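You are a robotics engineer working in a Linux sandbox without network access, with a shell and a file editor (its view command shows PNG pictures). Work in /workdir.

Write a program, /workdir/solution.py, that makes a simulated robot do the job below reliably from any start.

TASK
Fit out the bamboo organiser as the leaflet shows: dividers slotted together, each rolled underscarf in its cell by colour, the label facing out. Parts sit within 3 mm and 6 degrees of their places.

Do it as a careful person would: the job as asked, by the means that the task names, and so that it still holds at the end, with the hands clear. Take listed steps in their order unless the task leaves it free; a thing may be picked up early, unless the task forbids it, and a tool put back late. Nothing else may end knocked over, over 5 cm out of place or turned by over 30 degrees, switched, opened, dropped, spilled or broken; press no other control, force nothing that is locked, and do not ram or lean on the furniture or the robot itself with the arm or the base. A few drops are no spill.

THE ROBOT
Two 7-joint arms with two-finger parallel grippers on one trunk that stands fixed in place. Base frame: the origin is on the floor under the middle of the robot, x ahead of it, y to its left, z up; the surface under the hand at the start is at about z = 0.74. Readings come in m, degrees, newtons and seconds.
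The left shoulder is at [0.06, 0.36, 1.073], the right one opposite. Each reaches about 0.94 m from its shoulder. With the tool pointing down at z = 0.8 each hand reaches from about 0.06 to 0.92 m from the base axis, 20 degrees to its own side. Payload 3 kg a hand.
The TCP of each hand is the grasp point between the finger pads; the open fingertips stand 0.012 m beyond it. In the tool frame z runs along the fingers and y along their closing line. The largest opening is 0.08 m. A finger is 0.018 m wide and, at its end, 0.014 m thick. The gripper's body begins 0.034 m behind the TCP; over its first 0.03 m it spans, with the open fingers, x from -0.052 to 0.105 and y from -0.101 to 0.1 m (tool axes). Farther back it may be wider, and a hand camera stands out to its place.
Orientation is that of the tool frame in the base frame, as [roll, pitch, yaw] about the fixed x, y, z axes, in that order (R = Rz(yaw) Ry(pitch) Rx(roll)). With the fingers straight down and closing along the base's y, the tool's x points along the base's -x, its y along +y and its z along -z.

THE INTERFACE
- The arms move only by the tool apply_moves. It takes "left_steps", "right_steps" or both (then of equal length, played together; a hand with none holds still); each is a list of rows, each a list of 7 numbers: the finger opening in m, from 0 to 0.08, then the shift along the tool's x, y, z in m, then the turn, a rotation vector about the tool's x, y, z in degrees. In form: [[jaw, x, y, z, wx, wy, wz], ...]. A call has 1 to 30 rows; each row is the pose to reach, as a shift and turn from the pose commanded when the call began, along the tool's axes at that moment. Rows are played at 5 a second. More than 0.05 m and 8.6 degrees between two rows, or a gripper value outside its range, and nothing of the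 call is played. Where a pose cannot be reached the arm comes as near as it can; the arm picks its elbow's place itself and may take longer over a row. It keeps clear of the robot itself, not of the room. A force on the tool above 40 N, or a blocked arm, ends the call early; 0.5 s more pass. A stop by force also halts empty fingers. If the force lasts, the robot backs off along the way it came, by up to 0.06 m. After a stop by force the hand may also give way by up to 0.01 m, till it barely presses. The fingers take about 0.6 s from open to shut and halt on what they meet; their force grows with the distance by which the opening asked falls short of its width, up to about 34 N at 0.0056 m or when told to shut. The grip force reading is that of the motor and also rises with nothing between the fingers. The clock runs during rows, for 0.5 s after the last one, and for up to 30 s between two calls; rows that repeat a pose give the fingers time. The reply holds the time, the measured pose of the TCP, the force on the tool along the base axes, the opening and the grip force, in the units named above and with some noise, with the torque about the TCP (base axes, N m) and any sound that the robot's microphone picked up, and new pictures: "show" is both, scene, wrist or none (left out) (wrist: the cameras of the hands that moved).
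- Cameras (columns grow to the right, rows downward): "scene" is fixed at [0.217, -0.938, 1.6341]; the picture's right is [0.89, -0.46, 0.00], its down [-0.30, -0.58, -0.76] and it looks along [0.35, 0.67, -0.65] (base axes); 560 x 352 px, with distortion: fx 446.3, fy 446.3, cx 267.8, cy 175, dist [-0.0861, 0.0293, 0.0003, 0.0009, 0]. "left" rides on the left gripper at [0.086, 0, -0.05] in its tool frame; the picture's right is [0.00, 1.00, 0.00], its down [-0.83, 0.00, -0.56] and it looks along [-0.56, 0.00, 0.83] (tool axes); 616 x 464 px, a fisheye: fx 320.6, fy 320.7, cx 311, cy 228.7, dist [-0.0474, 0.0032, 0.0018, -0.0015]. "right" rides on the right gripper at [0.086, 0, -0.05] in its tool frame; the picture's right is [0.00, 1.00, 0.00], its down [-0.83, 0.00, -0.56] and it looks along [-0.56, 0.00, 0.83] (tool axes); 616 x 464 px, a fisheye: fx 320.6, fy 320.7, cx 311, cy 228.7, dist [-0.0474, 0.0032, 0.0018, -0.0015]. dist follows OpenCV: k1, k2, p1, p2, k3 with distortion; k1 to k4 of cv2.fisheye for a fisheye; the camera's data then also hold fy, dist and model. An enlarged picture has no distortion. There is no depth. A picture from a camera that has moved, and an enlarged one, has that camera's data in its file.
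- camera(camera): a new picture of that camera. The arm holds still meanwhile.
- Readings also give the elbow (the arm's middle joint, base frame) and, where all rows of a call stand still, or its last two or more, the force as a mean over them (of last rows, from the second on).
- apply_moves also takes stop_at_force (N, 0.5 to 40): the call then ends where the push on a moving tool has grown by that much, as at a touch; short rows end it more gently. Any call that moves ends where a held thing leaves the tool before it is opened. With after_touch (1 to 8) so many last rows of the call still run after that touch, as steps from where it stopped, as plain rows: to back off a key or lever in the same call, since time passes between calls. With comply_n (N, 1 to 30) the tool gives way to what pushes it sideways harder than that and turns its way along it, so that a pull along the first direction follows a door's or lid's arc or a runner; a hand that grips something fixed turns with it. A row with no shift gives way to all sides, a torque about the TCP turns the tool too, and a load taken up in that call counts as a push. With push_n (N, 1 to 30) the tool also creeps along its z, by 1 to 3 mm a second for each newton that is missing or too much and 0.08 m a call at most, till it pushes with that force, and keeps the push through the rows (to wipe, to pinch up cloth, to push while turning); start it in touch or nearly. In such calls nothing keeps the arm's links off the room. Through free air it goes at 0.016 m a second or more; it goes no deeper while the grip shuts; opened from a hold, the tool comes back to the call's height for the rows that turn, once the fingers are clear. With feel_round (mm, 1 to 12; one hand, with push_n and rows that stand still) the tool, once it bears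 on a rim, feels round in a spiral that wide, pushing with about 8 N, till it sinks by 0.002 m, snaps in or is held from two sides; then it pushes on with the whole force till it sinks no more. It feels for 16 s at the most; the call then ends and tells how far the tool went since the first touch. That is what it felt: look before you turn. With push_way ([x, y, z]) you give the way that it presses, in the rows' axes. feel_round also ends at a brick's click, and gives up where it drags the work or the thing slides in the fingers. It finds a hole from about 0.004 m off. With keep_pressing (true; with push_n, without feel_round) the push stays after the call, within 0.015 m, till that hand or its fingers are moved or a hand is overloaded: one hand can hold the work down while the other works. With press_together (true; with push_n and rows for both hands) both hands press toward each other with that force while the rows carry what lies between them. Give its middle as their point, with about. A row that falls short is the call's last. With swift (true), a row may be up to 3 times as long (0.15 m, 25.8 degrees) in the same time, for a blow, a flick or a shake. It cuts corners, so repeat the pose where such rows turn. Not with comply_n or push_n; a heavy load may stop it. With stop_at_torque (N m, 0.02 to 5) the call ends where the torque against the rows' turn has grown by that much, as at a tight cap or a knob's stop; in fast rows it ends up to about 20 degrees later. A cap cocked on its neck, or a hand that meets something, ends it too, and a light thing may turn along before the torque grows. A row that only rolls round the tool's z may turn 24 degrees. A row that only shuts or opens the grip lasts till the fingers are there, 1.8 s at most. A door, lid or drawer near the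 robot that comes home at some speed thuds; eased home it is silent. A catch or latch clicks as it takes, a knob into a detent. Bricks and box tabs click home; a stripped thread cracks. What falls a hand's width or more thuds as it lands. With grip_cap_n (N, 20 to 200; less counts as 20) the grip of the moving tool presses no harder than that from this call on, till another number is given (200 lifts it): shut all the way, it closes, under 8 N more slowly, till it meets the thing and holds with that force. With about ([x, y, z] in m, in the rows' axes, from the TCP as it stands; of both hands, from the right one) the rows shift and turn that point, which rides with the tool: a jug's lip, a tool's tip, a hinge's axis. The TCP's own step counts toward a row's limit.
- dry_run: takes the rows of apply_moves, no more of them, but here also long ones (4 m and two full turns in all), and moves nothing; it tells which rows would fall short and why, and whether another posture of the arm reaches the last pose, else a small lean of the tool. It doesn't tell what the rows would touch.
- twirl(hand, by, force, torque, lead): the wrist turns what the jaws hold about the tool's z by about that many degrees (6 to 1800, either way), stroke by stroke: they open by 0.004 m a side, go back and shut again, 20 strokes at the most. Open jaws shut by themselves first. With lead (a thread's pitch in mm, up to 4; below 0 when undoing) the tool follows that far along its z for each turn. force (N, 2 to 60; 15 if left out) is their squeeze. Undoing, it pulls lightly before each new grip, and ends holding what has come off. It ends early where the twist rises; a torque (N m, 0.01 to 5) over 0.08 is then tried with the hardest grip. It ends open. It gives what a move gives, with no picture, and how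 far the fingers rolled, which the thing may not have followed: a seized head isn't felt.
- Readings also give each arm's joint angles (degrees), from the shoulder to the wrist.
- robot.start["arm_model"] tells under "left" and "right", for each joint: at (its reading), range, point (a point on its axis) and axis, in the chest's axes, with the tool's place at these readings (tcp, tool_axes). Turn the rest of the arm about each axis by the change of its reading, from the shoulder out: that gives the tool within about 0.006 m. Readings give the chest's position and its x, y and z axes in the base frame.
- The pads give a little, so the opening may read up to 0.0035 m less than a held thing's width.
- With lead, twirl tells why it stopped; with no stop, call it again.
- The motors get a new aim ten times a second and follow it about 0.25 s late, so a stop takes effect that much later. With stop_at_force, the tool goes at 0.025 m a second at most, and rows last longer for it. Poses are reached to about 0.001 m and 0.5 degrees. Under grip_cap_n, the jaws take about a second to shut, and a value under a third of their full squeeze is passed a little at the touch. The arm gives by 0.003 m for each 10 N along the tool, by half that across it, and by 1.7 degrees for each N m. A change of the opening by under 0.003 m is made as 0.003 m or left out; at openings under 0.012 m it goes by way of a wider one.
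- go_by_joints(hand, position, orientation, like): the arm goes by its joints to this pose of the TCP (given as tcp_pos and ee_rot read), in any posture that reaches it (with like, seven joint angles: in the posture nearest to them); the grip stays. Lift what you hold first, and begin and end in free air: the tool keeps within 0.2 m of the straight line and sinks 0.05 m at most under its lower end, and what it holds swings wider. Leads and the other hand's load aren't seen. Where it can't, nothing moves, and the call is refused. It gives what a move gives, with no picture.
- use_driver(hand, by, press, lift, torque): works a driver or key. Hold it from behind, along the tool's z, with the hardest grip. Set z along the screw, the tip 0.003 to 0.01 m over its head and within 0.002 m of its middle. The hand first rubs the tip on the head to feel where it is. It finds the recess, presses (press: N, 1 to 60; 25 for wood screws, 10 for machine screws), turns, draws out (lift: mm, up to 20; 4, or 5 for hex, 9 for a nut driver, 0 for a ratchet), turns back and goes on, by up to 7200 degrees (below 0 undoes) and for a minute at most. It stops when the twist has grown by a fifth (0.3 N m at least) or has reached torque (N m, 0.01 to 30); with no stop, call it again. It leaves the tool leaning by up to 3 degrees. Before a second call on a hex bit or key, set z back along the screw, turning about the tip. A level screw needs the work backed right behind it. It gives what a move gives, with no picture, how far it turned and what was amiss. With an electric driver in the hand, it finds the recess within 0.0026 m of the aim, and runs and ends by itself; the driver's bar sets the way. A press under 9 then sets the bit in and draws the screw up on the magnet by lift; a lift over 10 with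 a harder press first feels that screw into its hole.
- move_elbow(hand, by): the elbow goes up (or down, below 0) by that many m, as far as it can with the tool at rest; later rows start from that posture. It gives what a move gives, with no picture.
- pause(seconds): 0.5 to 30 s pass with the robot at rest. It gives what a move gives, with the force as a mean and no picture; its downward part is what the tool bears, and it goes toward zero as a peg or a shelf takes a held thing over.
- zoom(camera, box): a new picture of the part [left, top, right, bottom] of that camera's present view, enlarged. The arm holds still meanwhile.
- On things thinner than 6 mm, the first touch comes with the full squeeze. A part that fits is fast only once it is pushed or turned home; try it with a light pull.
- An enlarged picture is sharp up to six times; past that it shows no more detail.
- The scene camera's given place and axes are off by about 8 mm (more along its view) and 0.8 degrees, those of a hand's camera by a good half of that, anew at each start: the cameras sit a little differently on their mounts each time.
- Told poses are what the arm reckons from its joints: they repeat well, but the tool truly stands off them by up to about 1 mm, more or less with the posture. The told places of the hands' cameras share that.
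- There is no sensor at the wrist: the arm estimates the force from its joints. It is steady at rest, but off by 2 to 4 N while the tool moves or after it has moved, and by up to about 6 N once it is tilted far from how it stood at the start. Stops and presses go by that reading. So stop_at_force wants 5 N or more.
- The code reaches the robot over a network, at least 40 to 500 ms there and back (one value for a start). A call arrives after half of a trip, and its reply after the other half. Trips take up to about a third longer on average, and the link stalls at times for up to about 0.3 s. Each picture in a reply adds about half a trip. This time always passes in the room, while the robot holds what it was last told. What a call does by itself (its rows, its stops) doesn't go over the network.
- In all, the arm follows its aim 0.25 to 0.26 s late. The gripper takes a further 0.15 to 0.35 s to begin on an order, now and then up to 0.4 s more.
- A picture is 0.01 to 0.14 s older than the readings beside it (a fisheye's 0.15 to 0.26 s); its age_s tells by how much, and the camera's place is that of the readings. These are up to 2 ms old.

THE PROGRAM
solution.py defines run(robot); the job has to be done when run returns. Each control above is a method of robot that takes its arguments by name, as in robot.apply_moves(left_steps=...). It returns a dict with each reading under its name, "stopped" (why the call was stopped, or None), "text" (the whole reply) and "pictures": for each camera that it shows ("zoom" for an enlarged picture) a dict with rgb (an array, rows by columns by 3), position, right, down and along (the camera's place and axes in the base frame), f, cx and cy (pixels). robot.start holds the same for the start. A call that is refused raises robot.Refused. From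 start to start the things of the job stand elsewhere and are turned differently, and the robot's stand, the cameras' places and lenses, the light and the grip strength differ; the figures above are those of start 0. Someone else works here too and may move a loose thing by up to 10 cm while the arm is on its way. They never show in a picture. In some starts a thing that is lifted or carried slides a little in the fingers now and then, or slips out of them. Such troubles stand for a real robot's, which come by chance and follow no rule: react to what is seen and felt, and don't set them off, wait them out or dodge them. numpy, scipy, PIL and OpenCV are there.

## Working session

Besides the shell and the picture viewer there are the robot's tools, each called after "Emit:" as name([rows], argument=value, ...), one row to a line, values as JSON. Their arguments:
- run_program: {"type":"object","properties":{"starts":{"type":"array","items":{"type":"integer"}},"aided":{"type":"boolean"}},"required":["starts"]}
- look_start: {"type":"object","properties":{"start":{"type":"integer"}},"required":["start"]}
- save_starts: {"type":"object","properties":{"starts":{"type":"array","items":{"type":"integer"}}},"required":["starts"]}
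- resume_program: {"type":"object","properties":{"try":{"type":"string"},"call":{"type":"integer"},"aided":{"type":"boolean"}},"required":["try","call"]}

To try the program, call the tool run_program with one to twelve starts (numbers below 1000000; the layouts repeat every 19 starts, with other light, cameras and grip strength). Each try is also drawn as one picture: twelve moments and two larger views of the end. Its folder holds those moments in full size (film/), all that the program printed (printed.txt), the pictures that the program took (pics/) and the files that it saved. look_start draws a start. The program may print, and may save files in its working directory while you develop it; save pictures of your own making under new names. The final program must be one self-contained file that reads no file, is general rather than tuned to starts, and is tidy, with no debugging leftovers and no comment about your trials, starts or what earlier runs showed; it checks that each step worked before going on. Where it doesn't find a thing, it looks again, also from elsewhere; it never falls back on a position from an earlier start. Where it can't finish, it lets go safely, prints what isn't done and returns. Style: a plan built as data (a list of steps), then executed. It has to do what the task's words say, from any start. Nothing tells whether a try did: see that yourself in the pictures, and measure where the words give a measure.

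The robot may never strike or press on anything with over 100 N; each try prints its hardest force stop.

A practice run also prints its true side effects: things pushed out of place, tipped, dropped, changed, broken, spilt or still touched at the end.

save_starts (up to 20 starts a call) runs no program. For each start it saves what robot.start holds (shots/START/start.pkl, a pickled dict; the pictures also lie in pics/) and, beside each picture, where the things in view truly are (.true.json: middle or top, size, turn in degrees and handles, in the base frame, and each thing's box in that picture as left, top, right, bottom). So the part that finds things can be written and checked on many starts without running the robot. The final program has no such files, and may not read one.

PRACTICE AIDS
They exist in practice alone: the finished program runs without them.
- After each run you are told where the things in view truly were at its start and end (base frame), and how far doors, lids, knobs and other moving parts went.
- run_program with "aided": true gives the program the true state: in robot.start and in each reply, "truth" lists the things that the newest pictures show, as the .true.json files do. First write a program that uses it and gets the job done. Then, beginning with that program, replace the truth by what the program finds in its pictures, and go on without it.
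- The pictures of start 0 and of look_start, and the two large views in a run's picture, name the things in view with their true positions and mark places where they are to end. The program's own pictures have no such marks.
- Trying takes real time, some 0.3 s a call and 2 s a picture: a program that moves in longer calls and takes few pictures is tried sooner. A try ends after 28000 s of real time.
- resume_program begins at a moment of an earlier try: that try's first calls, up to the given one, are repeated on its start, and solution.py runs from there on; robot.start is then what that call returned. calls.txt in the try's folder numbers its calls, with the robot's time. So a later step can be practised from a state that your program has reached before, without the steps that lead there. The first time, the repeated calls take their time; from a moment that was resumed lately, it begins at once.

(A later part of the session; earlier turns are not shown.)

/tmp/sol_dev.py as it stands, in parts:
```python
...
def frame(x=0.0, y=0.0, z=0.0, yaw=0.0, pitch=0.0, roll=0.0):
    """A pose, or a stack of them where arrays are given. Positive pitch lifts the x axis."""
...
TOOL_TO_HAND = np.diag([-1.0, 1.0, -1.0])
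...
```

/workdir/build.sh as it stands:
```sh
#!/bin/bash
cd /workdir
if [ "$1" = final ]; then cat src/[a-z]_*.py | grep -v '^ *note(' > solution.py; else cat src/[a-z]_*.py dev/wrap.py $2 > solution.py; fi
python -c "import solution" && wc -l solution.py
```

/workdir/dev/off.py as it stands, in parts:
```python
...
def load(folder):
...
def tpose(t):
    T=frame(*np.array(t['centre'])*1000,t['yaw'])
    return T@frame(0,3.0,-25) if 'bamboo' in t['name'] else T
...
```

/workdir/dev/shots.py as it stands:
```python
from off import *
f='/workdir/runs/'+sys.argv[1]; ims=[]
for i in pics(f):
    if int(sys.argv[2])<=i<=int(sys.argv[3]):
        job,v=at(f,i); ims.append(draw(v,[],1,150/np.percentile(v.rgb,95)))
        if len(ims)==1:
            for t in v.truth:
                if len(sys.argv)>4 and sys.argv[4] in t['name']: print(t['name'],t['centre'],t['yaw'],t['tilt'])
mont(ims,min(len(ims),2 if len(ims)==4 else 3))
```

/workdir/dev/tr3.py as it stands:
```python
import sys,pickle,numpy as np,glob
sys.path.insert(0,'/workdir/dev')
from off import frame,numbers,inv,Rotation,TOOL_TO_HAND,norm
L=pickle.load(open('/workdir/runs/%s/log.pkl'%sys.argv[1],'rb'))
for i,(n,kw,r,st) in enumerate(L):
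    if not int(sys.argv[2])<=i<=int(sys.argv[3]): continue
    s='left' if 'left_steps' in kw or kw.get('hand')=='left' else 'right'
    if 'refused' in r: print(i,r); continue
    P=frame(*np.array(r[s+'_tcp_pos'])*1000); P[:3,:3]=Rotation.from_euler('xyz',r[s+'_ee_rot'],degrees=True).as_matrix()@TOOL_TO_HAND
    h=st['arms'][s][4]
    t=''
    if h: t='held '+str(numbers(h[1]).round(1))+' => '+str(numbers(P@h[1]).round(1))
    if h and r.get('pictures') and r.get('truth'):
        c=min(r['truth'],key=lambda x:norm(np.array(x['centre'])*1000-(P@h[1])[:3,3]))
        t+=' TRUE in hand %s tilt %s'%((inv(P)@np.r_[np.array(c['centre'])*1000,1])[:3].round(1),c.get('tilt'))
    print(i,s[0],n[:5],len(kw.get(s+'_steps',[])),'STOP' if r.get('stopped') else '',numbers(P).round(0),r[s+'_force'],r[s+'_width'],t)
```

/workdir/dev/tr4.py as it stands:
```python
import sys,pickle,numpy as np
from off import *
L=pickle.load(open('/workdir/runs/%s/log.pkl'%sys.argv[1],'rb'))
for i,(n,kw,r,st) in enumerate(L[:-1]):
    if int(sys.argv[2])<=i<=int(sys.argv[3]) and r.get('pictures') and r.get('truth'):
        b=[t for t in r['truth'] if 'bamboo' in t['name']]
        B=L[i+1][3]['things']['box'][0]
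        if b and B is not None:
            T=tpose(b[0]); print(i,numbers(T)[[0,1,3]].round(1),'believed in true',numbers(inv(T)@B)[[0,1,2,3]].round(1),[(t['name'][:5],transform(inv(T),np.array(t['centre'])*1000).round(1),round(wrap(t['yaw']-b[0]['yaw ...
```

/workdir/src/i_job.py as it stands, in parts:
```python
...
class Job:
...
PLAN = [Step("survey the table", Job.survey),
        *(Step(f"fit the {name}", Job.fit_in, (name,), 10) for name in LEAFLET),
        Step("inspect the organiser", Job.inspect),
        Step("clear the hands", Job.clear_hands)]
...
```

```bash
cd /workdir/dev; python tr3.py 054_start156 60 165 | sed 's/  */ /g' | awk '/STOP/ || /TRUE/' | cut -c1-200; python tr4.py 054_start156 70 165 | cut -c1-120 | awk 'NR%2'; grep found ../runs/054_start156/notes.txt; cat > t88.py <<'E'
import pickle,glob,sys
from off import *
for f in sorted(glob.glob('/workdir/runs/%s_*'%sys.argv[1])):
    L=pickle.load(open(f+'/log.pkl','rb')); out=[]
    for i,(n,kw,r,st) in enumerate(L[:-1]):
        if not i or not r.get('pictures') or not r.get('truth'): continue
        s='left' if 'left_steps' in kw else 'right'; h=L[i+1][3]['arms'][s][4]; B=L[i+1][3]['things']['box'][0]
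        if not h or 'divider' not in h[0] or norm(np.array(r[s+'_tcp_pos'][:2])*1000-B[:2,3])>70 or r[s+'_tcp_pos'][2]>0.89: continue
        P=frame(*np.array(r[s+'_tcp_pos'])*1000); P[:3,:3]=Rotation.from_euler('xyz',r[s+'_ee_rot'],degrees=True).as_matrix()@TOOL_TO_HAND
        c=min(r['truth'],key=lambda x:norm(np.array(x['centre'])*1000-(P@h[1])[:3,3]))
        b=[t for t in r['truth'] if 'bamboo' in t['name']][0]
        e=(inv(P)@np.r_[np.array(c['centre'])*1000,1])[:3]-h[1][:3,3]; eb=P[:3,:3].T@(tpose(b)-B)[:3,3]
        if abs(e[0])<3.5: out.append('%d%s %.1f/%.1f'%(i,s[0],e[0],eb[0]))
    print(f[-12:],' | '.join(out))
E
python t88.py 054
```

```text
74 l apply 1 [734. 134. 867. -76. -0. 0.] [-0.4, 1.4, -1.4] 0.0034 held [ 0. 0. -15.1 0.1 0.2 0.3] => [734.4 134.4 852.1 -75.5 -0.2 0.3] TRUE in hand [ 0.5 0.5 -15.2] tilt 1
79 l apply 13 STOP [736. 128. 810. -76. -0. -0.] [1.4, -1.7, 1.3] 0.0034 held [ 0. 0.4 -15.1 0.1 0.2 0.3] => [736.1 128.4 794.9 -75.9 -0.1 -0.1]
83 l apply 1 [741. 116. 958. -20. -14. -0.] [1.1, 0.6, -0.9] 0.0031 held [ 0. 0.4 -15.1 0.1 0.2 0.3] => [737.6 117.4 943.2 -19.7 -13.6 0.1] TRUE in hand [ -1.6 0.5 -15.7] tilt 23
85 l apply 1 [698. 107. 932. 60. 6. 0.] [-0.6, 0.8, -0.9] 0.0031 held [ 0. 0.4 -15.1 0.1 0.2 0.3] => [698.4 108.8 916.8 60.3 6.2 0.4] TRUE in hand [ -1.8 -0.1 -15.7] tilt 3
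87 l apply 1 [713. 148. 931. -99. 6. 0.] [1.2, 0.4, -0.7] 0.0031 held [ 0. 0.4 -15.1 0.1 0.2 0.3] => [712.8 145.9 915.7 -99.2 6.4 0.5] TRUE in hand [ -2.2 0.3 -15.6] tilt 3
89 l apply 1 [655. 146. 953. -20. 12. 0.] [0.9, 0.7, -0.6] 0.0031 held [ 0. 0.4 -15.1 0.1 0.2 0.3] => [658.2 145. 938.4 -20.2 12. 0.5] TRUE in hand [ -1.4 0. -16.3] tilt 3
91 l apply 1 [401. 119. 866. 0. -0. -0.] [0.8, 0.3, -1.5] 0.0031 held [ 0. 0.4 -15.1 0.1 0.2 0.3] => [401. 119.5 851.1 0.1 0. -0.1] TRUE in hand [ -1.9 -0.1 -15.2] tilt 9
93 l apply 16 STOP [400. 119. 776. -0. 0. -0.] [0.6, 0.6, -0.4] 0.0031 held [ 0. 0.4 -15.1 0.1 0.2 0.3] => [399.9 119.5 760.4 -0. 0.6 -0. ]
110 l apply 1 [736. 130. 868. -76. -0. 0.] [0.3, 0.8, -1.3] 0.0034 held [ -0.2 0. -14.9 -0. 0.1 0.2] => [736.1 130.3 852.7 -76.3 0.1 0.2] TRUE in hand [ 0.3 0.9 -15.6] tilt 1
115 l apply 14 STOP [736. 126. 810. -76. -0. -0.] [3.1, -1.3, -0.6] 0.0034 held [ -0.2 0.3 -14.9 -0. 0.1 0.2] => [736.3 126.2 794.9 -76.3 -0.1 0.2]
119 l apply 1 [741. 112. 958. -20. -14. -0.] [-0.3, 0.8, -1.6] 0.0031 held [ -0.2 0.3 -14.9 -0. 0.1 0.2] => [737.7 114.1 943.1 -20.2 -14.1 -0. ] TRUE in hand [ -0.9 1. -16.2] tilt 23
121 l apply 1 [698. 105. 931. 60. 6. -0.] [0.3, 0.6, -1.1] 0.0031 held [ -0.2 0.3 -14.9 -0. 0.1 0.2] => [698.4 106.1 916.6 60. 6.2 0. ] TRUE in hand [ -1.4 0.1 -16.3] tilt 3
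123 l apply 1 [ 712. 146. 931. -100. 6. -0.] [-0.3, -0.2, -0.5] 0.0031 held [ -0.2 0.3 -14.9 -0. 0.1 0.2] => [712.4 144.6 915.9 -99.9 6.2 0.1] TRUE in hand [ -1.8 0.6 -15.6] tilt 3
125 l apply 1 [656. 143. 953. -20. 12. 0.] [0.4, 1.0, -1.8] 0.0031 held [ -0.2 0.3 -14.9 -0. 0.1 0.2] => [659.3 142.2 938.6 -19.8 12.1 0.2] TRUE in hand [ -1.9 0.6 -16.2] tilt 3
127 l apply 1 [401. 121. 866. 0. 0. -0.] [0.7, 0.4, -1.4] 0.0031 held [ -0.2 0.3 -14.9 -0. 0.1 0.2] => [400.5 120.9 851.4 -0. 0.2 -0.1] TRUE in hand [ -1.6 -0.6 -15.3] tilt 9
129 l apply 15 STOP [401. 119. 776. 0. 0. -0.] [-0.4, 0.0, -0.3] 0.0031 held [ -0.2 0.3 -14.9 -0. 0.1 0.2] => [400.6 119.2 760.6 -0. 0.5 0.1]
147 l apply 1 [737. 129. 868. -77. 1. -0.] [0.0, 0.4, -1.1] 0.0031 held [ 0.1 0. -15.2 0.1 -0.3 0. ] => [737. 128.8 852.9 -76.9 0.4 -0.1] TRUE in hand [ 1.1 0.8 -16.1] tilt 0
152 l apply 12 STOP [737. 127. 785. -77. -2. -0.] [-0.4, 0.7, -1.2] 0.0031 held [ 0.7 0.3 -12.4 0.1 1.9 0.1] => [737. 126.5 772.3 -77. 0.3 -0.1]
74 [709.9 126.7 -76. ] believed in true [ 0.  -1.   0.2  0.2] [('long ', array([ -1. ,  26.1, 112. ]), 1.0, 1)]
85 [709.9 124.7 -77. ] believed in true [-1.9 -0.6  0.2  1.2] [('long ', array([ 14.5, -15.6, 176. ]), -43.0, 3)]
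89 [709.9 124.7 -77. ] believed in true [ 0.6 -1.1 -0.1  0.5] [('long ', array([-31.7, -47. , 197. ]), 57.0, 3)]
97 [709.9 124.7 -77. ] believed in true [ 0.6 -1.1 -0.1  0.5] []
101 [709.9 124.7 -77. ] believed in true [ 0.6 -1.1 -0.1  0.5] []
105 [709.9 124.7 -77. ] believed in true [ 0.6 -1.1 -0.1  0.5] []
119 [710.9 122.7 -77. ] believed in true [-1.8 -1.6  0.1  0.5] [('long ', array([ 13.3,  23.7, 202. ]), 57.0, 23)]
123 [710.9 122.7 -77. ] believed in true [-1.8 -1.6  0.1  0.5] [('long ', array([-22.3,   7.3, 175. ]), -23.0, 3)]
127 [710.9 122.7 -77. ] believed in true [ 0.4 -1.6 -0.2 -0.1] []
136 [710.9 122.7 -77. ] believed in true [ 0.4 -1.6 -0.2 -0.1] []
140 [710.9 122.7 -77. ] believed in true [ 0.4 -1.6 -0.2 -0.1] []
147 [710.9 122.7 -77. ] believed in true [ 0.4 -1.3  0.2  0. ] [('long ', array([  0.9,  27.6, 112. ]), 0.0, 0)]
157 [709.9 120.6 -78. ] believed in true [ 0.4 -0.7 -0.1  0.4] [('long ', array([ 0.4, 27.6, 28. ]), 1.0, 0)]
161 [709.9 120.6 -78. ] believed in true [ 0.4 -0.7 -0.1  0.4] [('long ', array([ 0.4, 27.6, 28. ]), 1.0, 0)]
165 [709.9 120.6 -78. ] believed in true [ 0.9 -1.  -0.1  0.4] [('long ', array([ 0.4, 27.6, 28. ]), 1.0, 0)]
#67 found second long divider [389.8  78.8 760.   -0.   -0.   -0. ] True
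#103 found second long divider [ 3.990e+02  1.188e+02  7.600e+02  1.000e-01 -0.000e+00  0.000e+00] True
#140 found second long divider [ 4.005e+02  1.190e+02  7.600e+02  1.000e-01 -0.000e+00  0.000e+00] True
#201 found first long divider [ 4.043e+02  1.193e+02  7.600e+02  2.000e-01 -0.000e+00 -0.000e+00] True
#262 found second short divider [430.5 159.8 760.   -0.   -0.    0. ] True
#322 found first short divider [ 4.359e+02  1.597e+02  7.600e+02  3.000e-01 -0.000e+00  0.000e+00] True
054_start143 76l 0.0/-0.1 | 143l -0.5/-0.5 | 212l 0.3/-0.6 | 280l 0.6/-0.7
054_start145 79r -1.4/-1.0 | 145l -0.3/1.0 | 210r -0.1/0.2 | 275r 0.1/0.4
054_start147 77l -1.1/-0.7 | 157l -1.8/-0.3 | 220l -1.6/-0.2
054_start150 82l -0.4/0.5 | 170l -0.6/-0.2 | 237r 0.2/-0.2
054_start152 80r 0.2/0.4 | 145l -0.1/0.0 | 214r -0.4/-0.8 | 281r -1.1/-0.3
054_start156 74l 0.5/-0.0 | 110l 0.5/-0.4 | 147l 0.4/-0.4 | 208l 0.5/-0.7 | 269l 1.5/0.7 | 294l -2.6/1.5 | 329l 0.5/1.6
```

```bash
cd /workdir; grep -n -i "rib" dev/*.py | head; cat > dev/exp10.py <<'E'


# experiment: wrong belief across held dividers
_refit=Job.refit_hold; _DONE=[]
def _new_refit(self,arm,view):
    pose=_refit(self,arm,view); part=arm.held.part
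    if part.name not in _DONE:
        k=(int(self.table.rack.pose[0,3])//3+len(_DONE))%4; _DONE.append(part.name)
        y,yaw=[(1.5,0),(0,1),(-1.5,0),(0,-1)][k]
        print('offset',part.name,y,yaw); return frame(0,y,0,yaw)@pose
    return pose
Job.refit_hold=_new_refit
del PLAN[5:-1]
E
./build.sh dev dev/exp10.py
```

```text
1805 solution.py
```

Emit:
run_program(starts=[140,142,144,146], aided=true)

```text
start 140: the program ran to its end; ended at 209 s after 101 calls; force stops 0; side effects: none; picture: runs/055_start140/film.png
truly, at the start (base frame, m): bamboo organiser middle [0.613, 0.15, 0.765], turned 81.0 degrees; long divider middle [0.503, 0.502, 0.765], turned -8.0 degrees; short divider middle [0.492, 0.426, 0.765], turned -8.0 degrees; long divider middle [0.498, 0.464, 0.765], turned -8.0 degrees; short divider middle [0.487, 0.389, 0.765], turned -8.0 degrees; label card middle [0.482, 0.351, 0.768], turned -8.0 degrees; rolled underscarf middle [0.584, -0.163, 0.774], turned 72.0 degrees; rolled underscarf middle [0.722, -0.26, 0.774], turned 3.0 degrees; rolled underscarf middle [0.44, -0.004, 0.774], turned -169.0 degrees; rolled underscarf middle [0.786, -0.036, 0.774], turned -118.0 degrees; rolled underscarf middle [0.505, -0.22, 0.774], turned -113.0 degrees; rolled underscarf middle [0.631, -0.069, 0.774], turned 176.0 degrees; rolled underscarf middle [0.462, -0.127, 0.774], turned -90.0 degrees; rolled underscarf middle [0.604, -0.276, 0.774], turned 176.0 degrees; rolled underscarf middle [0.769, -0.149, 0.774], turned -136.0 degrees; divider rack middle [0.492, 0.426, 0.748], turned -98.0 degrees
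truly, at the end (base frame, m): bamboo organiser middle [0.614, 0.15, 0.765], turned 81.0 degrees; long divider middle [0.639, 0.146, 0.768], turned -99.0 degrees; short divider middle [0.607, 0.118, 0.768], turned -9.0 degrees; long divider middle [0.584, 0.155, 0.768], turned -99.0 degrees; short divider middle [0.617, 0.182, 0.768], turned -9.0 degrees; label card middle [0.482, 0.351, 0.768], turned -8.0 degrees; rolled underscarf middle [0.584, -0.163, 0.774], turned 72.0 degrees; rolled underscarf middle [0.722, -0.26, 0.774], turned 3.0 degrees; rolled underscarf middle [0.44, -0.004, 0.774], turned -169.0 degrees; rolled underscarf middle [0.786, -0.036, 0.774], turned -118.0 degrees; rolled underscarf middle [0.505, -0.22, 0.774], turned -113.0 degrees; rolled underscarf middle [0.631, -0.069, 0.774], turned 176.0 degrees; rolled underscarf middle [0.462, -0.127, 0.774], turned -90.0 degrees; rolled underscarf middle [0.604, -0.276, 0.774], turned 176.0 degrees; rolled underscarf middle [0.769, -0.149, 0.774], turned -136.0 degrees; short arm middle [0.524, -0.359, 0.754], turned 0.0 degrees
#37 offset second long divider 1.5 0
#54 offset first long divider 0 1
#72 offset second short divider -1.5 0
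#89 offset first short divider 0 -1
#101 All parts are seen to sit in their places.
#101 cpu 14 real 107

start 142: the program ran to its end; ended at 708 s after 267 calls; force stops 0; side effects: none; picture: runs/055_start142/film.png
truly, at the start (base frame, m): bamboo organiser middle [0.632, 0.032, 0.765], turned -101.0 degrees; long divider middle [0.646, 0.328, 0.765], turned -26.0 degrees; short divider middle [0.613, 0.26, 0.765], turned -26.0 degrees; long divider middle [0.63, 0.294, 0.765], turned -26.0 degrees; short divider middle [0.597, 0.226, 0.765], turned -26.0 degrees; label card middle [0.58, 0.191, 0.768], turned -26.0 degrees; rolled underscarf middle [0.716, -0.231, 0.774], turned -10.0 degrees; rolled underscarf middle [0.905, -0.236, 0.774], turned 125.0 degrees; rolled underscarf middle [0.579, -0.141, 0.774], turned -167.0 degrees; rolled underscarf middle [0.751, -0.147, 0.774], turned -56.0 degrees; rolled underscarf middle [0.553, -0.349, 0.774], turned -26.0 degrees; rolled underscarf middle [0.654, -0.152, 0.774], turned -26.0 degrees; rolled underscarf middle [0.464, -0.109, 0.774], turned -147.0 degrees; rolled underscarf middle [0.591, -0.237, 0.774], turned -95.0 degrees; rolled underscarf middle [0.816, -0.233, 0.774], turned 47.0 degrees; divider rack middle [0.613, 0.26, 0.748], turned -116.0 degrees
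truly, at the end (base frame, m): bamboo organiser middle [0.633, 0.029, 0.765], turned -100.0 degrees; long divider middle [0.608, 0.033, 0.768], turned 80.0 degrees; short divider middle [0.64, 0.059, 0.768], turned -10.0 degrees; long divider middle [0.662, 0.023, 0.768], turned -100.0 degrees; short divider middle [0.629, -0.003, 0.768], turned -11.0 degrees; label card middle [0.58, 0.191, 0.768], turned -26.0 degrees; rolled underscarf middle [0.716, -0.231, 0.774], turned -10.0 degrees; rolled underscarf middle [0.905, -0.236, 0.774], turned 125.0 degrees; rolled underscarf middle [0.579, -0.141, 0.774], turned -167.0 degrees; rolled underscarf middle [0.751, -0.147, 0.774], turned -56.0 degrees; rolled underscarf middle [0.553, -0.349, 0.774], turned -26.0 degrees; rolled underscarf middle [0.654, -0.152, 0.774], turned -26.0 degrees; rolled underscarf middle [0.464, -0.109, 0.774], turned -147.0 degrees; rolled underscarf middle [0.591, -0.237, 0.774], turned -95.0 degrees; rolled underscarf middle [0.816, -0.233, 0.774], turned 47.0 degrees
#40 offset second long divider 1.5 0
#57 offset first long divider 0 1
#63 fit the first long divider: the first long divider does not go in
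#96 fit the first long divider: the first long divider is not where it was
#121 fit the first long divider: something is in the way of the second short divider
#139 fit the first long divider: neither hand can bring the first long divider to its place
#209 fit the second short divider: the second short divider is not where it was
#237 offset second short divider -1.5 0
#255 offset first short divider 0 -1
#267 All parts are seen to sit in their places.
#267 cpu 108 real 395

start 144: the program ran to its end; ended at 1665 s after 668 calls; force stops 0; side effects: none; picture: runs/055_start144/film.png
truly, at the start (base frame, m): bamboo organiser middle [0.554, 0.056, 0.765], turned 108.0 degrees; long divider middle [0.578, 0.401, 0.765], turned 19.0 degrees; short divider middle [0.602, 0.329, 0.765], turned 19.0 degrees; long divider middle [0.59, 0.365, 0.765], turned 19.0 degrees; short divider middle [0.615, 0.293, 0.765], turned 19.0 degrees; label card middle [0.627, 0.257, 0.768], turned 19.0 degrees; rolled underscarf middle [0.618, -0.218, 0.774], turned 88.0 degrees; rolled underscarf middle [0.855, -0.203, 0.774], turned -110.0 degrees; rolled underscarf middle [0.506, -0.122, 0.774], turned -169.0 degrees; rolled underscarf middle [0.705, -0.134, 0.774], turned -33.0 degrees; rolled underscarf middle [0.498, -0.315, 0.774], turned 49.0 degrees; rolled underscarf middle [0.608, -0.13, 0.774], turned -8.0 degrees; rolled underscarf middle [0.46, -0.212, 0.774], turned 18.0 degrees; rolled underscarf middle [0.69, -0.359, 0.774], turned -116.0 degrees; rolled underscarf middle [0.708, -0.26, 0.774], turned 13.0 degrees; divider rack middle [0.602, 0.329, 0.748], turned -71.0 degrees
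truly, at the end (base frame, m): bamboo organiser middle [0.521, 0.3, 0.792], turned 179.0 degrees; long divider middle [0.52, 0.041, 0.76], turned -23.0 degrees; short divider middle [0.641, 0.324, 0.771], turned 24.0 degrees; long divider middle [0.52, 0.27, 0.795], turned -1.0 degrees; short divider middle [0.678, 0.285, 0.758], turned 25.0 degrees; label card middle [0.66, 0.246, 0.767], turned 24.0 degrees; rolled underscarf middle [0.618, -0.218, 0.774], turned 88.0 degrees; rolled underscarf middle [0.855, -0.203, 0.774], turned -110.0 degrees; rolled underscarf middle [0.506, -0.122, 0.774], turned -169.0 degrees; rolled underscarf middle [0.705, -0.134, 0.774], turned -33.0 degrees; rolled underscarf middle [0.498, -0.315, 0.774], turned 49.0 degrees; rolled underscarf middle [0.608, -0.13, 0.774], turned -8.0 degrees; rolled underscarf middle [0.46, -0.212, 0.774], turned 18.0 degrees; rolled underscarf middle [0.69, -0.359, 0.774], turned -116.0 degrees; rolled underscarf middle [0.708, -0.26, 0.774], turned 13.0 degrees; short arm middle [0.524, -0.415, 0.754], turned 0.0 degrees
#41 offset second long divider 1.5 0
#46 fit the second long divider: the second long divider does not go in
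#106 offset first long divider 0 1
#111 fit the first long divider: the first long divider does not go in
#149 fit the first long divider: the first long divider does not go in
#210 fit the first long divider: the box is nowhere to be seen
#277 fit the first long divider: the box is nowhere to be seen
#338 fit the first long divider: the box is nowhere to be seen
#404 fit the first long divider: the box is nowhere to be seen
#468 fit the first long divider: the box is nowhere to be seen
#533 fit the first long divider: the box is nowhere to be seen
#597 fit the first long divider: the box is nowhere to be seen
#660 fit the first long divider: the box is nowhere to be seen
#668 Not done: fit the first long divider; fit the second short divider; fit the first short divider; clear the hands
#668 cpu 93 real 1003

start 146: the program ran to its end; ended at 231 s after 100 calls; force stops 0; side effects: none; picture: runs/055_start146/film.png
truly, at the start (base frame, m): bamboo organiser middle [0.672, 0.064, 0.765], turned 82.0 degrees; long divider middle [0.745, 0.406, 0.765], turned 17.0 degrees; short divider middle [0.767, 0.333, 0.765], turned 17.0 degrees; long divider middle [0.756, 0.37, 0.765], turned 17.0 degrees; short divider middle [0.778, 0.297, 0.765], turned 17.0 degrees; label card middle [0.789, 0.26, 0.768], turned 17.0 degrees; rolled underscarf middle [0.709, -0.188, 0.774], turned 80.0 degrees; rolled underscarf middle [0.796, -0.316, 0.774], turned 36.0 degrees; rolled underscarf middle [0.493, -0.16, 0.774], turned -65.0 degrees; rolled underscarf middle [0.714, -0.118, 0.774], turned -9.0 degrees; rolled underscarf middle [0.593, -0.323, 0.774], turned -21.0 degrees; rolled underscarf middle [0.6, -0.139, 0.774], turned 101.0 degrees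; rolled underscarf middle [0.618, -0.216, 0.774], turned 20.0 degrees; rolled underscarf middle [0.711, -0.334, 0.774], turned 62.0 degrees; rolled underscarf middle [0.783, -0.193, 0.774], turned 64.0 degrees; short arm middle [0.574, -0.415, 0.754], turned 0.0 degrees
truly, at the end (base frame, m): bamboo organiser middle [0.672, 0.063, 0.765], turned 82.0 degrees; long divider middle [0.696, 0.06, 0.768], turned -98.0 degrees; short divider middle [0.664, 0.032, 0.768], turned -8.0 degrees; long divider middle [0.642, 0.067, 0.768], turned -98.0 degrees; short divider middle [0.673, 0.095, 0.768], turned -8.0 degrees; label card middle [0.789, 0.26, 0.768], turned 17.0 degrees; rolled underscarf middle [0.709, -0.188, 0.774], turned 80.0 degrees; rolled underscarf middle [0.796, -0.316, 0.774], turned 36.0 degrees; rolled underscarf middle [0.493, -0.16, 0.774], turned -65.0 degrees; rolled underscarf middle [0.714, -0.118, 0.774], turned -9.0 degrees; rolled underscarf middle [0.593, -0.323, 0.774], turned -21.0 degrees; rolled underscarf middle [0.6, -0.139, 0.774], turned 101.0 degrees; rolled underscarf middle [0.618, -0.216, 0.774], turned 20.0 degrees; rolled underscarf middle [0.711, -0.334, 0.774], turned 62.0 degrees; rolled underscarf middle [0.783, -0.193, 0.774], turned 64.0 degrees
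#38 offset second long divider 0 -1
#55 offset first long divider 1.5 0
#72 offset second short divider 0 1
#89 offset first short divider -1.5 0
#100 All parts are seen to sit in their places.
#100 cpu 15 real 116
```

```bash
cd /workdir/dev; python tr3.py 055_start144 103 156 | sed 's/  */ /g' | awk '($1<113 || $1>141)' | cut -c1-200; python tr4.py 055_start144 100 160 | cut -c1-170 | awk 'NR%2'; python shots.py 055_start144 140 156
```

```text
103 l apply 1 [579. 401. 780. 19. -0. -0.] [1.0, 0.7, 0.2] 0.0032 
104 l apply 8 [578. 401. 866. 19. -0. -0.] [1.2, 0.2, -1.9] 0.0032 held [ -0.6 0. -14.6 -0.1 0.1 0.1] => [577.2 400.8 851.7 19. -0. 0. ]
105 l apply 16 [579. 59. 866. -72. -0. -0.] [2.7, 0.9, -0.2] 0.0032 held [ -0.6 0. -14.6 -0.1 0.1 0.1] => [578.7 59.5 851.7 -72. -0.1 -0. ]
106 l apply 1 [579. 59. 866. -72. -0. -0.] [2.4, 0.8, -0.3] 0.0032 held [ -0.6 0. -14.6 -0.1 0.1 0.1] => [578.4 59.5 851.4 -71.8 -0.1 -0. ] TRUE in hand [ -0.9 0.8 -15. ] tilt 0
107 l apply 3 [577. 59. 842. -73. -3. 0.] [0.6, -2.1, 0.9] 0.0032 held [ -0.6 0.1 -14.6 1. 0.1 0.1] => [576.7 60.3 827.1 -72.2 -3. 0.3]
108 l apply 10 [576. 60. 823. -73. -4. -0.] [0.8, -1.0, -0.1] 0.0032 held [ -0.6 0.1 -14.6 1. 0.1 0.1] => [576.1 61.2 808.7 -71.6 -3.4 -0.1]
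109 l apply 5 [577. 57. 823. -73. -4. -0.] [0.5, 1.4, 0.2] 0.0032 held [ -0.6 0.1 -14.6 1. 0.1 0.1] => [577. 58.3 808.9 -72.1 -3.5 -0.1]
110 l apply 11 STOP [578. 55. 820. -73. -0. 0.] [-1.3, -0.9, -1.7] 0.0032 held [ -0.6 0.1 -14.6 1. 0.1 0.1] => [577.9 56. 805.4 -72.2 -0.1 0.1]
111 l apply 8 [578. 55. 866. -73. -0. 0.] [0.6, -0.1, -0.8] 0.0032 held [ -0.6 0.1 -14.6 1. 0.1 0.1] => [577.6 55.5 851.7 -72.2 -0. 0.1]
112 l apply 5 [577. 55. 900. -73. -0. 0.] [0.9, 2.1, -0.4] 0.0032 held [ -0.6 0.1 -14.6 1. 0.1 0.1] => [577.2 55.7 885.3 -72.3 -0. 0.1]
142 l apply 13 [579. 54. 866. -72. -0. 0.] [1.6, -1.4, 0.4] 0.0032 held [ 0.4 0. -15.1 0. 0. 0.3] => [579.1 53.2 851.3 -72.5 0. 0.4]
143 l apply 1 [579. 54. 866. -73. -0. 0.] [1.2, 0.0, 0.8] 0.0032 held [ 0.4 0. -15.1 0. 0. 0.3] => [579.1 53.4 851.4 -72.9 0. 0.4] TRUE in hand [ 1.1 0.7 -14.5] tilt 0
144 l apply 4 [578. 56. 843. -72. -3. -1.] [1.4, -0.8, 0.3] 0.0032 held [ 0.4 0.2 -15.1 -0. 0. 0.3] => [578.1 56.6 827.6 -72.4 -3.1 -0.2]
145 l apply 10 [578. 57. 823. -73. -3. -0.] [1.3, 0.4, -0.1] 0.0032 held [ 0.4 0.2 -15.1 -0. 0. 0.3] => [578.3 57.2 808.3 -72.8 -3.3 -0. ]
146 l apply 7 [579. 51. 824. -73. -3. -0.] [0.3, 2.9, 0.3] 0.0032 held [ 0.4 0.2 -15.1 -0. 0. 0.3] => [579.4 51.7 808.9 -72.7 -3.4 -0. ]
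147 l apply 12 [579. 50. 817. -73. -1. -0.] [1.2, -3.3, 5.9] 0.0032 held [ 0.4 0.2 -15.1 -0. 0. 0.3] => [579.5 50.3 801.6 -72.7 -0.7 0.2]
148 l apply 13 STOP [579. 53. 801. -73. 1. -0.] [2.1, -1.9, -2.7] 0.0032 held [ 0.4 0.2 -15.1 -0. 0. 0.3] => [579.4 52.3 786.2 -72.8 1.1 0. ]
149 l apply 11 [579. 53. 868. -73. 0. -0.] [0.4, -1.8, -5.9] 0.0032 held [ 0.4 0.2 -15.1 -0. 0. 0.3] => [579.4 52.6 852.8 -72.8 0.4 0.2]
150 l apply 5 [579. 53. 901. -73. 0. -0.] [1.4, -0.1, -4.9] 0.0032 held [ 0.4 0.2 -15.1 -0. 0. 0.3] => [579.3 52.7 885.5 -72.9 0.3 0.2]
151 l go_by 0 [580. 53. 901. -73. 0. -0.] [1.1, 0.1, -5.3] 0.0032 held [ 0.4 0.2 -15.1 -0. 0. 0.3] => [580.1 52.5 885.5 -72.6 0.2 0.1]
152 l apply 18 [ 440. 361. 1179. -0. -0. 0.] [0.7, -0.9, -4.2] 0.0032 held [ 0.4 0.2 -15.1 -0. 0. 0.3] => [ 440.6 361.5 1163.9 -0.3 -0.1 0.3]
153 r apply 13 [581. 71. 929. 39. -14. 0.] [0.8, -2.6, -1.7] 0.08 
154 r apply 1 [580. 71. 928. 39. -14. 0.] [0.2, -2.0, -0.8] 0.08 
155 r apply 13 [564. 27. 932. 120. 6. 0.] [1.9, -3.8, -2.5] 0.08 
156 r apply 1 [564. 28. 931. 120. 6. 0.] [2.0, -2.5, -1.7] 0.08 
101 [551.1  51.1 108. ] believed in true [-0.1 -0.1 -0.2 -0.1] [('long ', array([ 1.4, 27.1, 28. ]), 0.0, 0)]
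115 [553.1  47.1 107. ] believed in true [4.3 1.4 0.3 1. ] [('long ', array([ 0.8, 27.1, 28. ]), 0.0, 0)]
119 [553.1  47.1 107. ] believed in true [4.3 1.4 0.3 1. ] [('long ', array([ 0.8, 27.1, 28. ]), 0.0, 0)]
124 [553.1  47.1 107. ] believed in true [-0.6  0.4 -0.3  0.2] [('long ', array([ 0.8, 27.1, 28. ]), 0.0, 0)]
132 [553.1  47.1 107. ] believed in true [-0.6  0.4 -0.3  0.2] [('long ', array([ 0.8, 27.1, 28. ]), 0.0, 0)]
136 [553.1  47.1 107. ] believed in true [-0.6  0.4 -0.3  0.2] [('long ', array([ 0.8, 27.1, 28. ]), 0.0, 0)]
143 [553.1  47.1 107. ] believed in true [-0.5  0.9  0.   0.3] [('long ', array([ -2.2, -27.4, 112. ]), 0.0, 0), ('long ', array([ 0.8, 27.1, 28. ]), 0.0, 0)]
156 [440. 335. 180.] believed in true [-112.4  288.6 -371.   -72.7] [('long ', array([  0., -26.,  53.]), 0.0, 5), ('long ', array([ 1., 28., 26.]), 0.0, 4)]
160 [520.9 297.  179. ] believed in true [-35.9 250.  -27.  -71.7] [('long ', array([ 0.5, 27. , 28. ]), 0.0, 16)]
```

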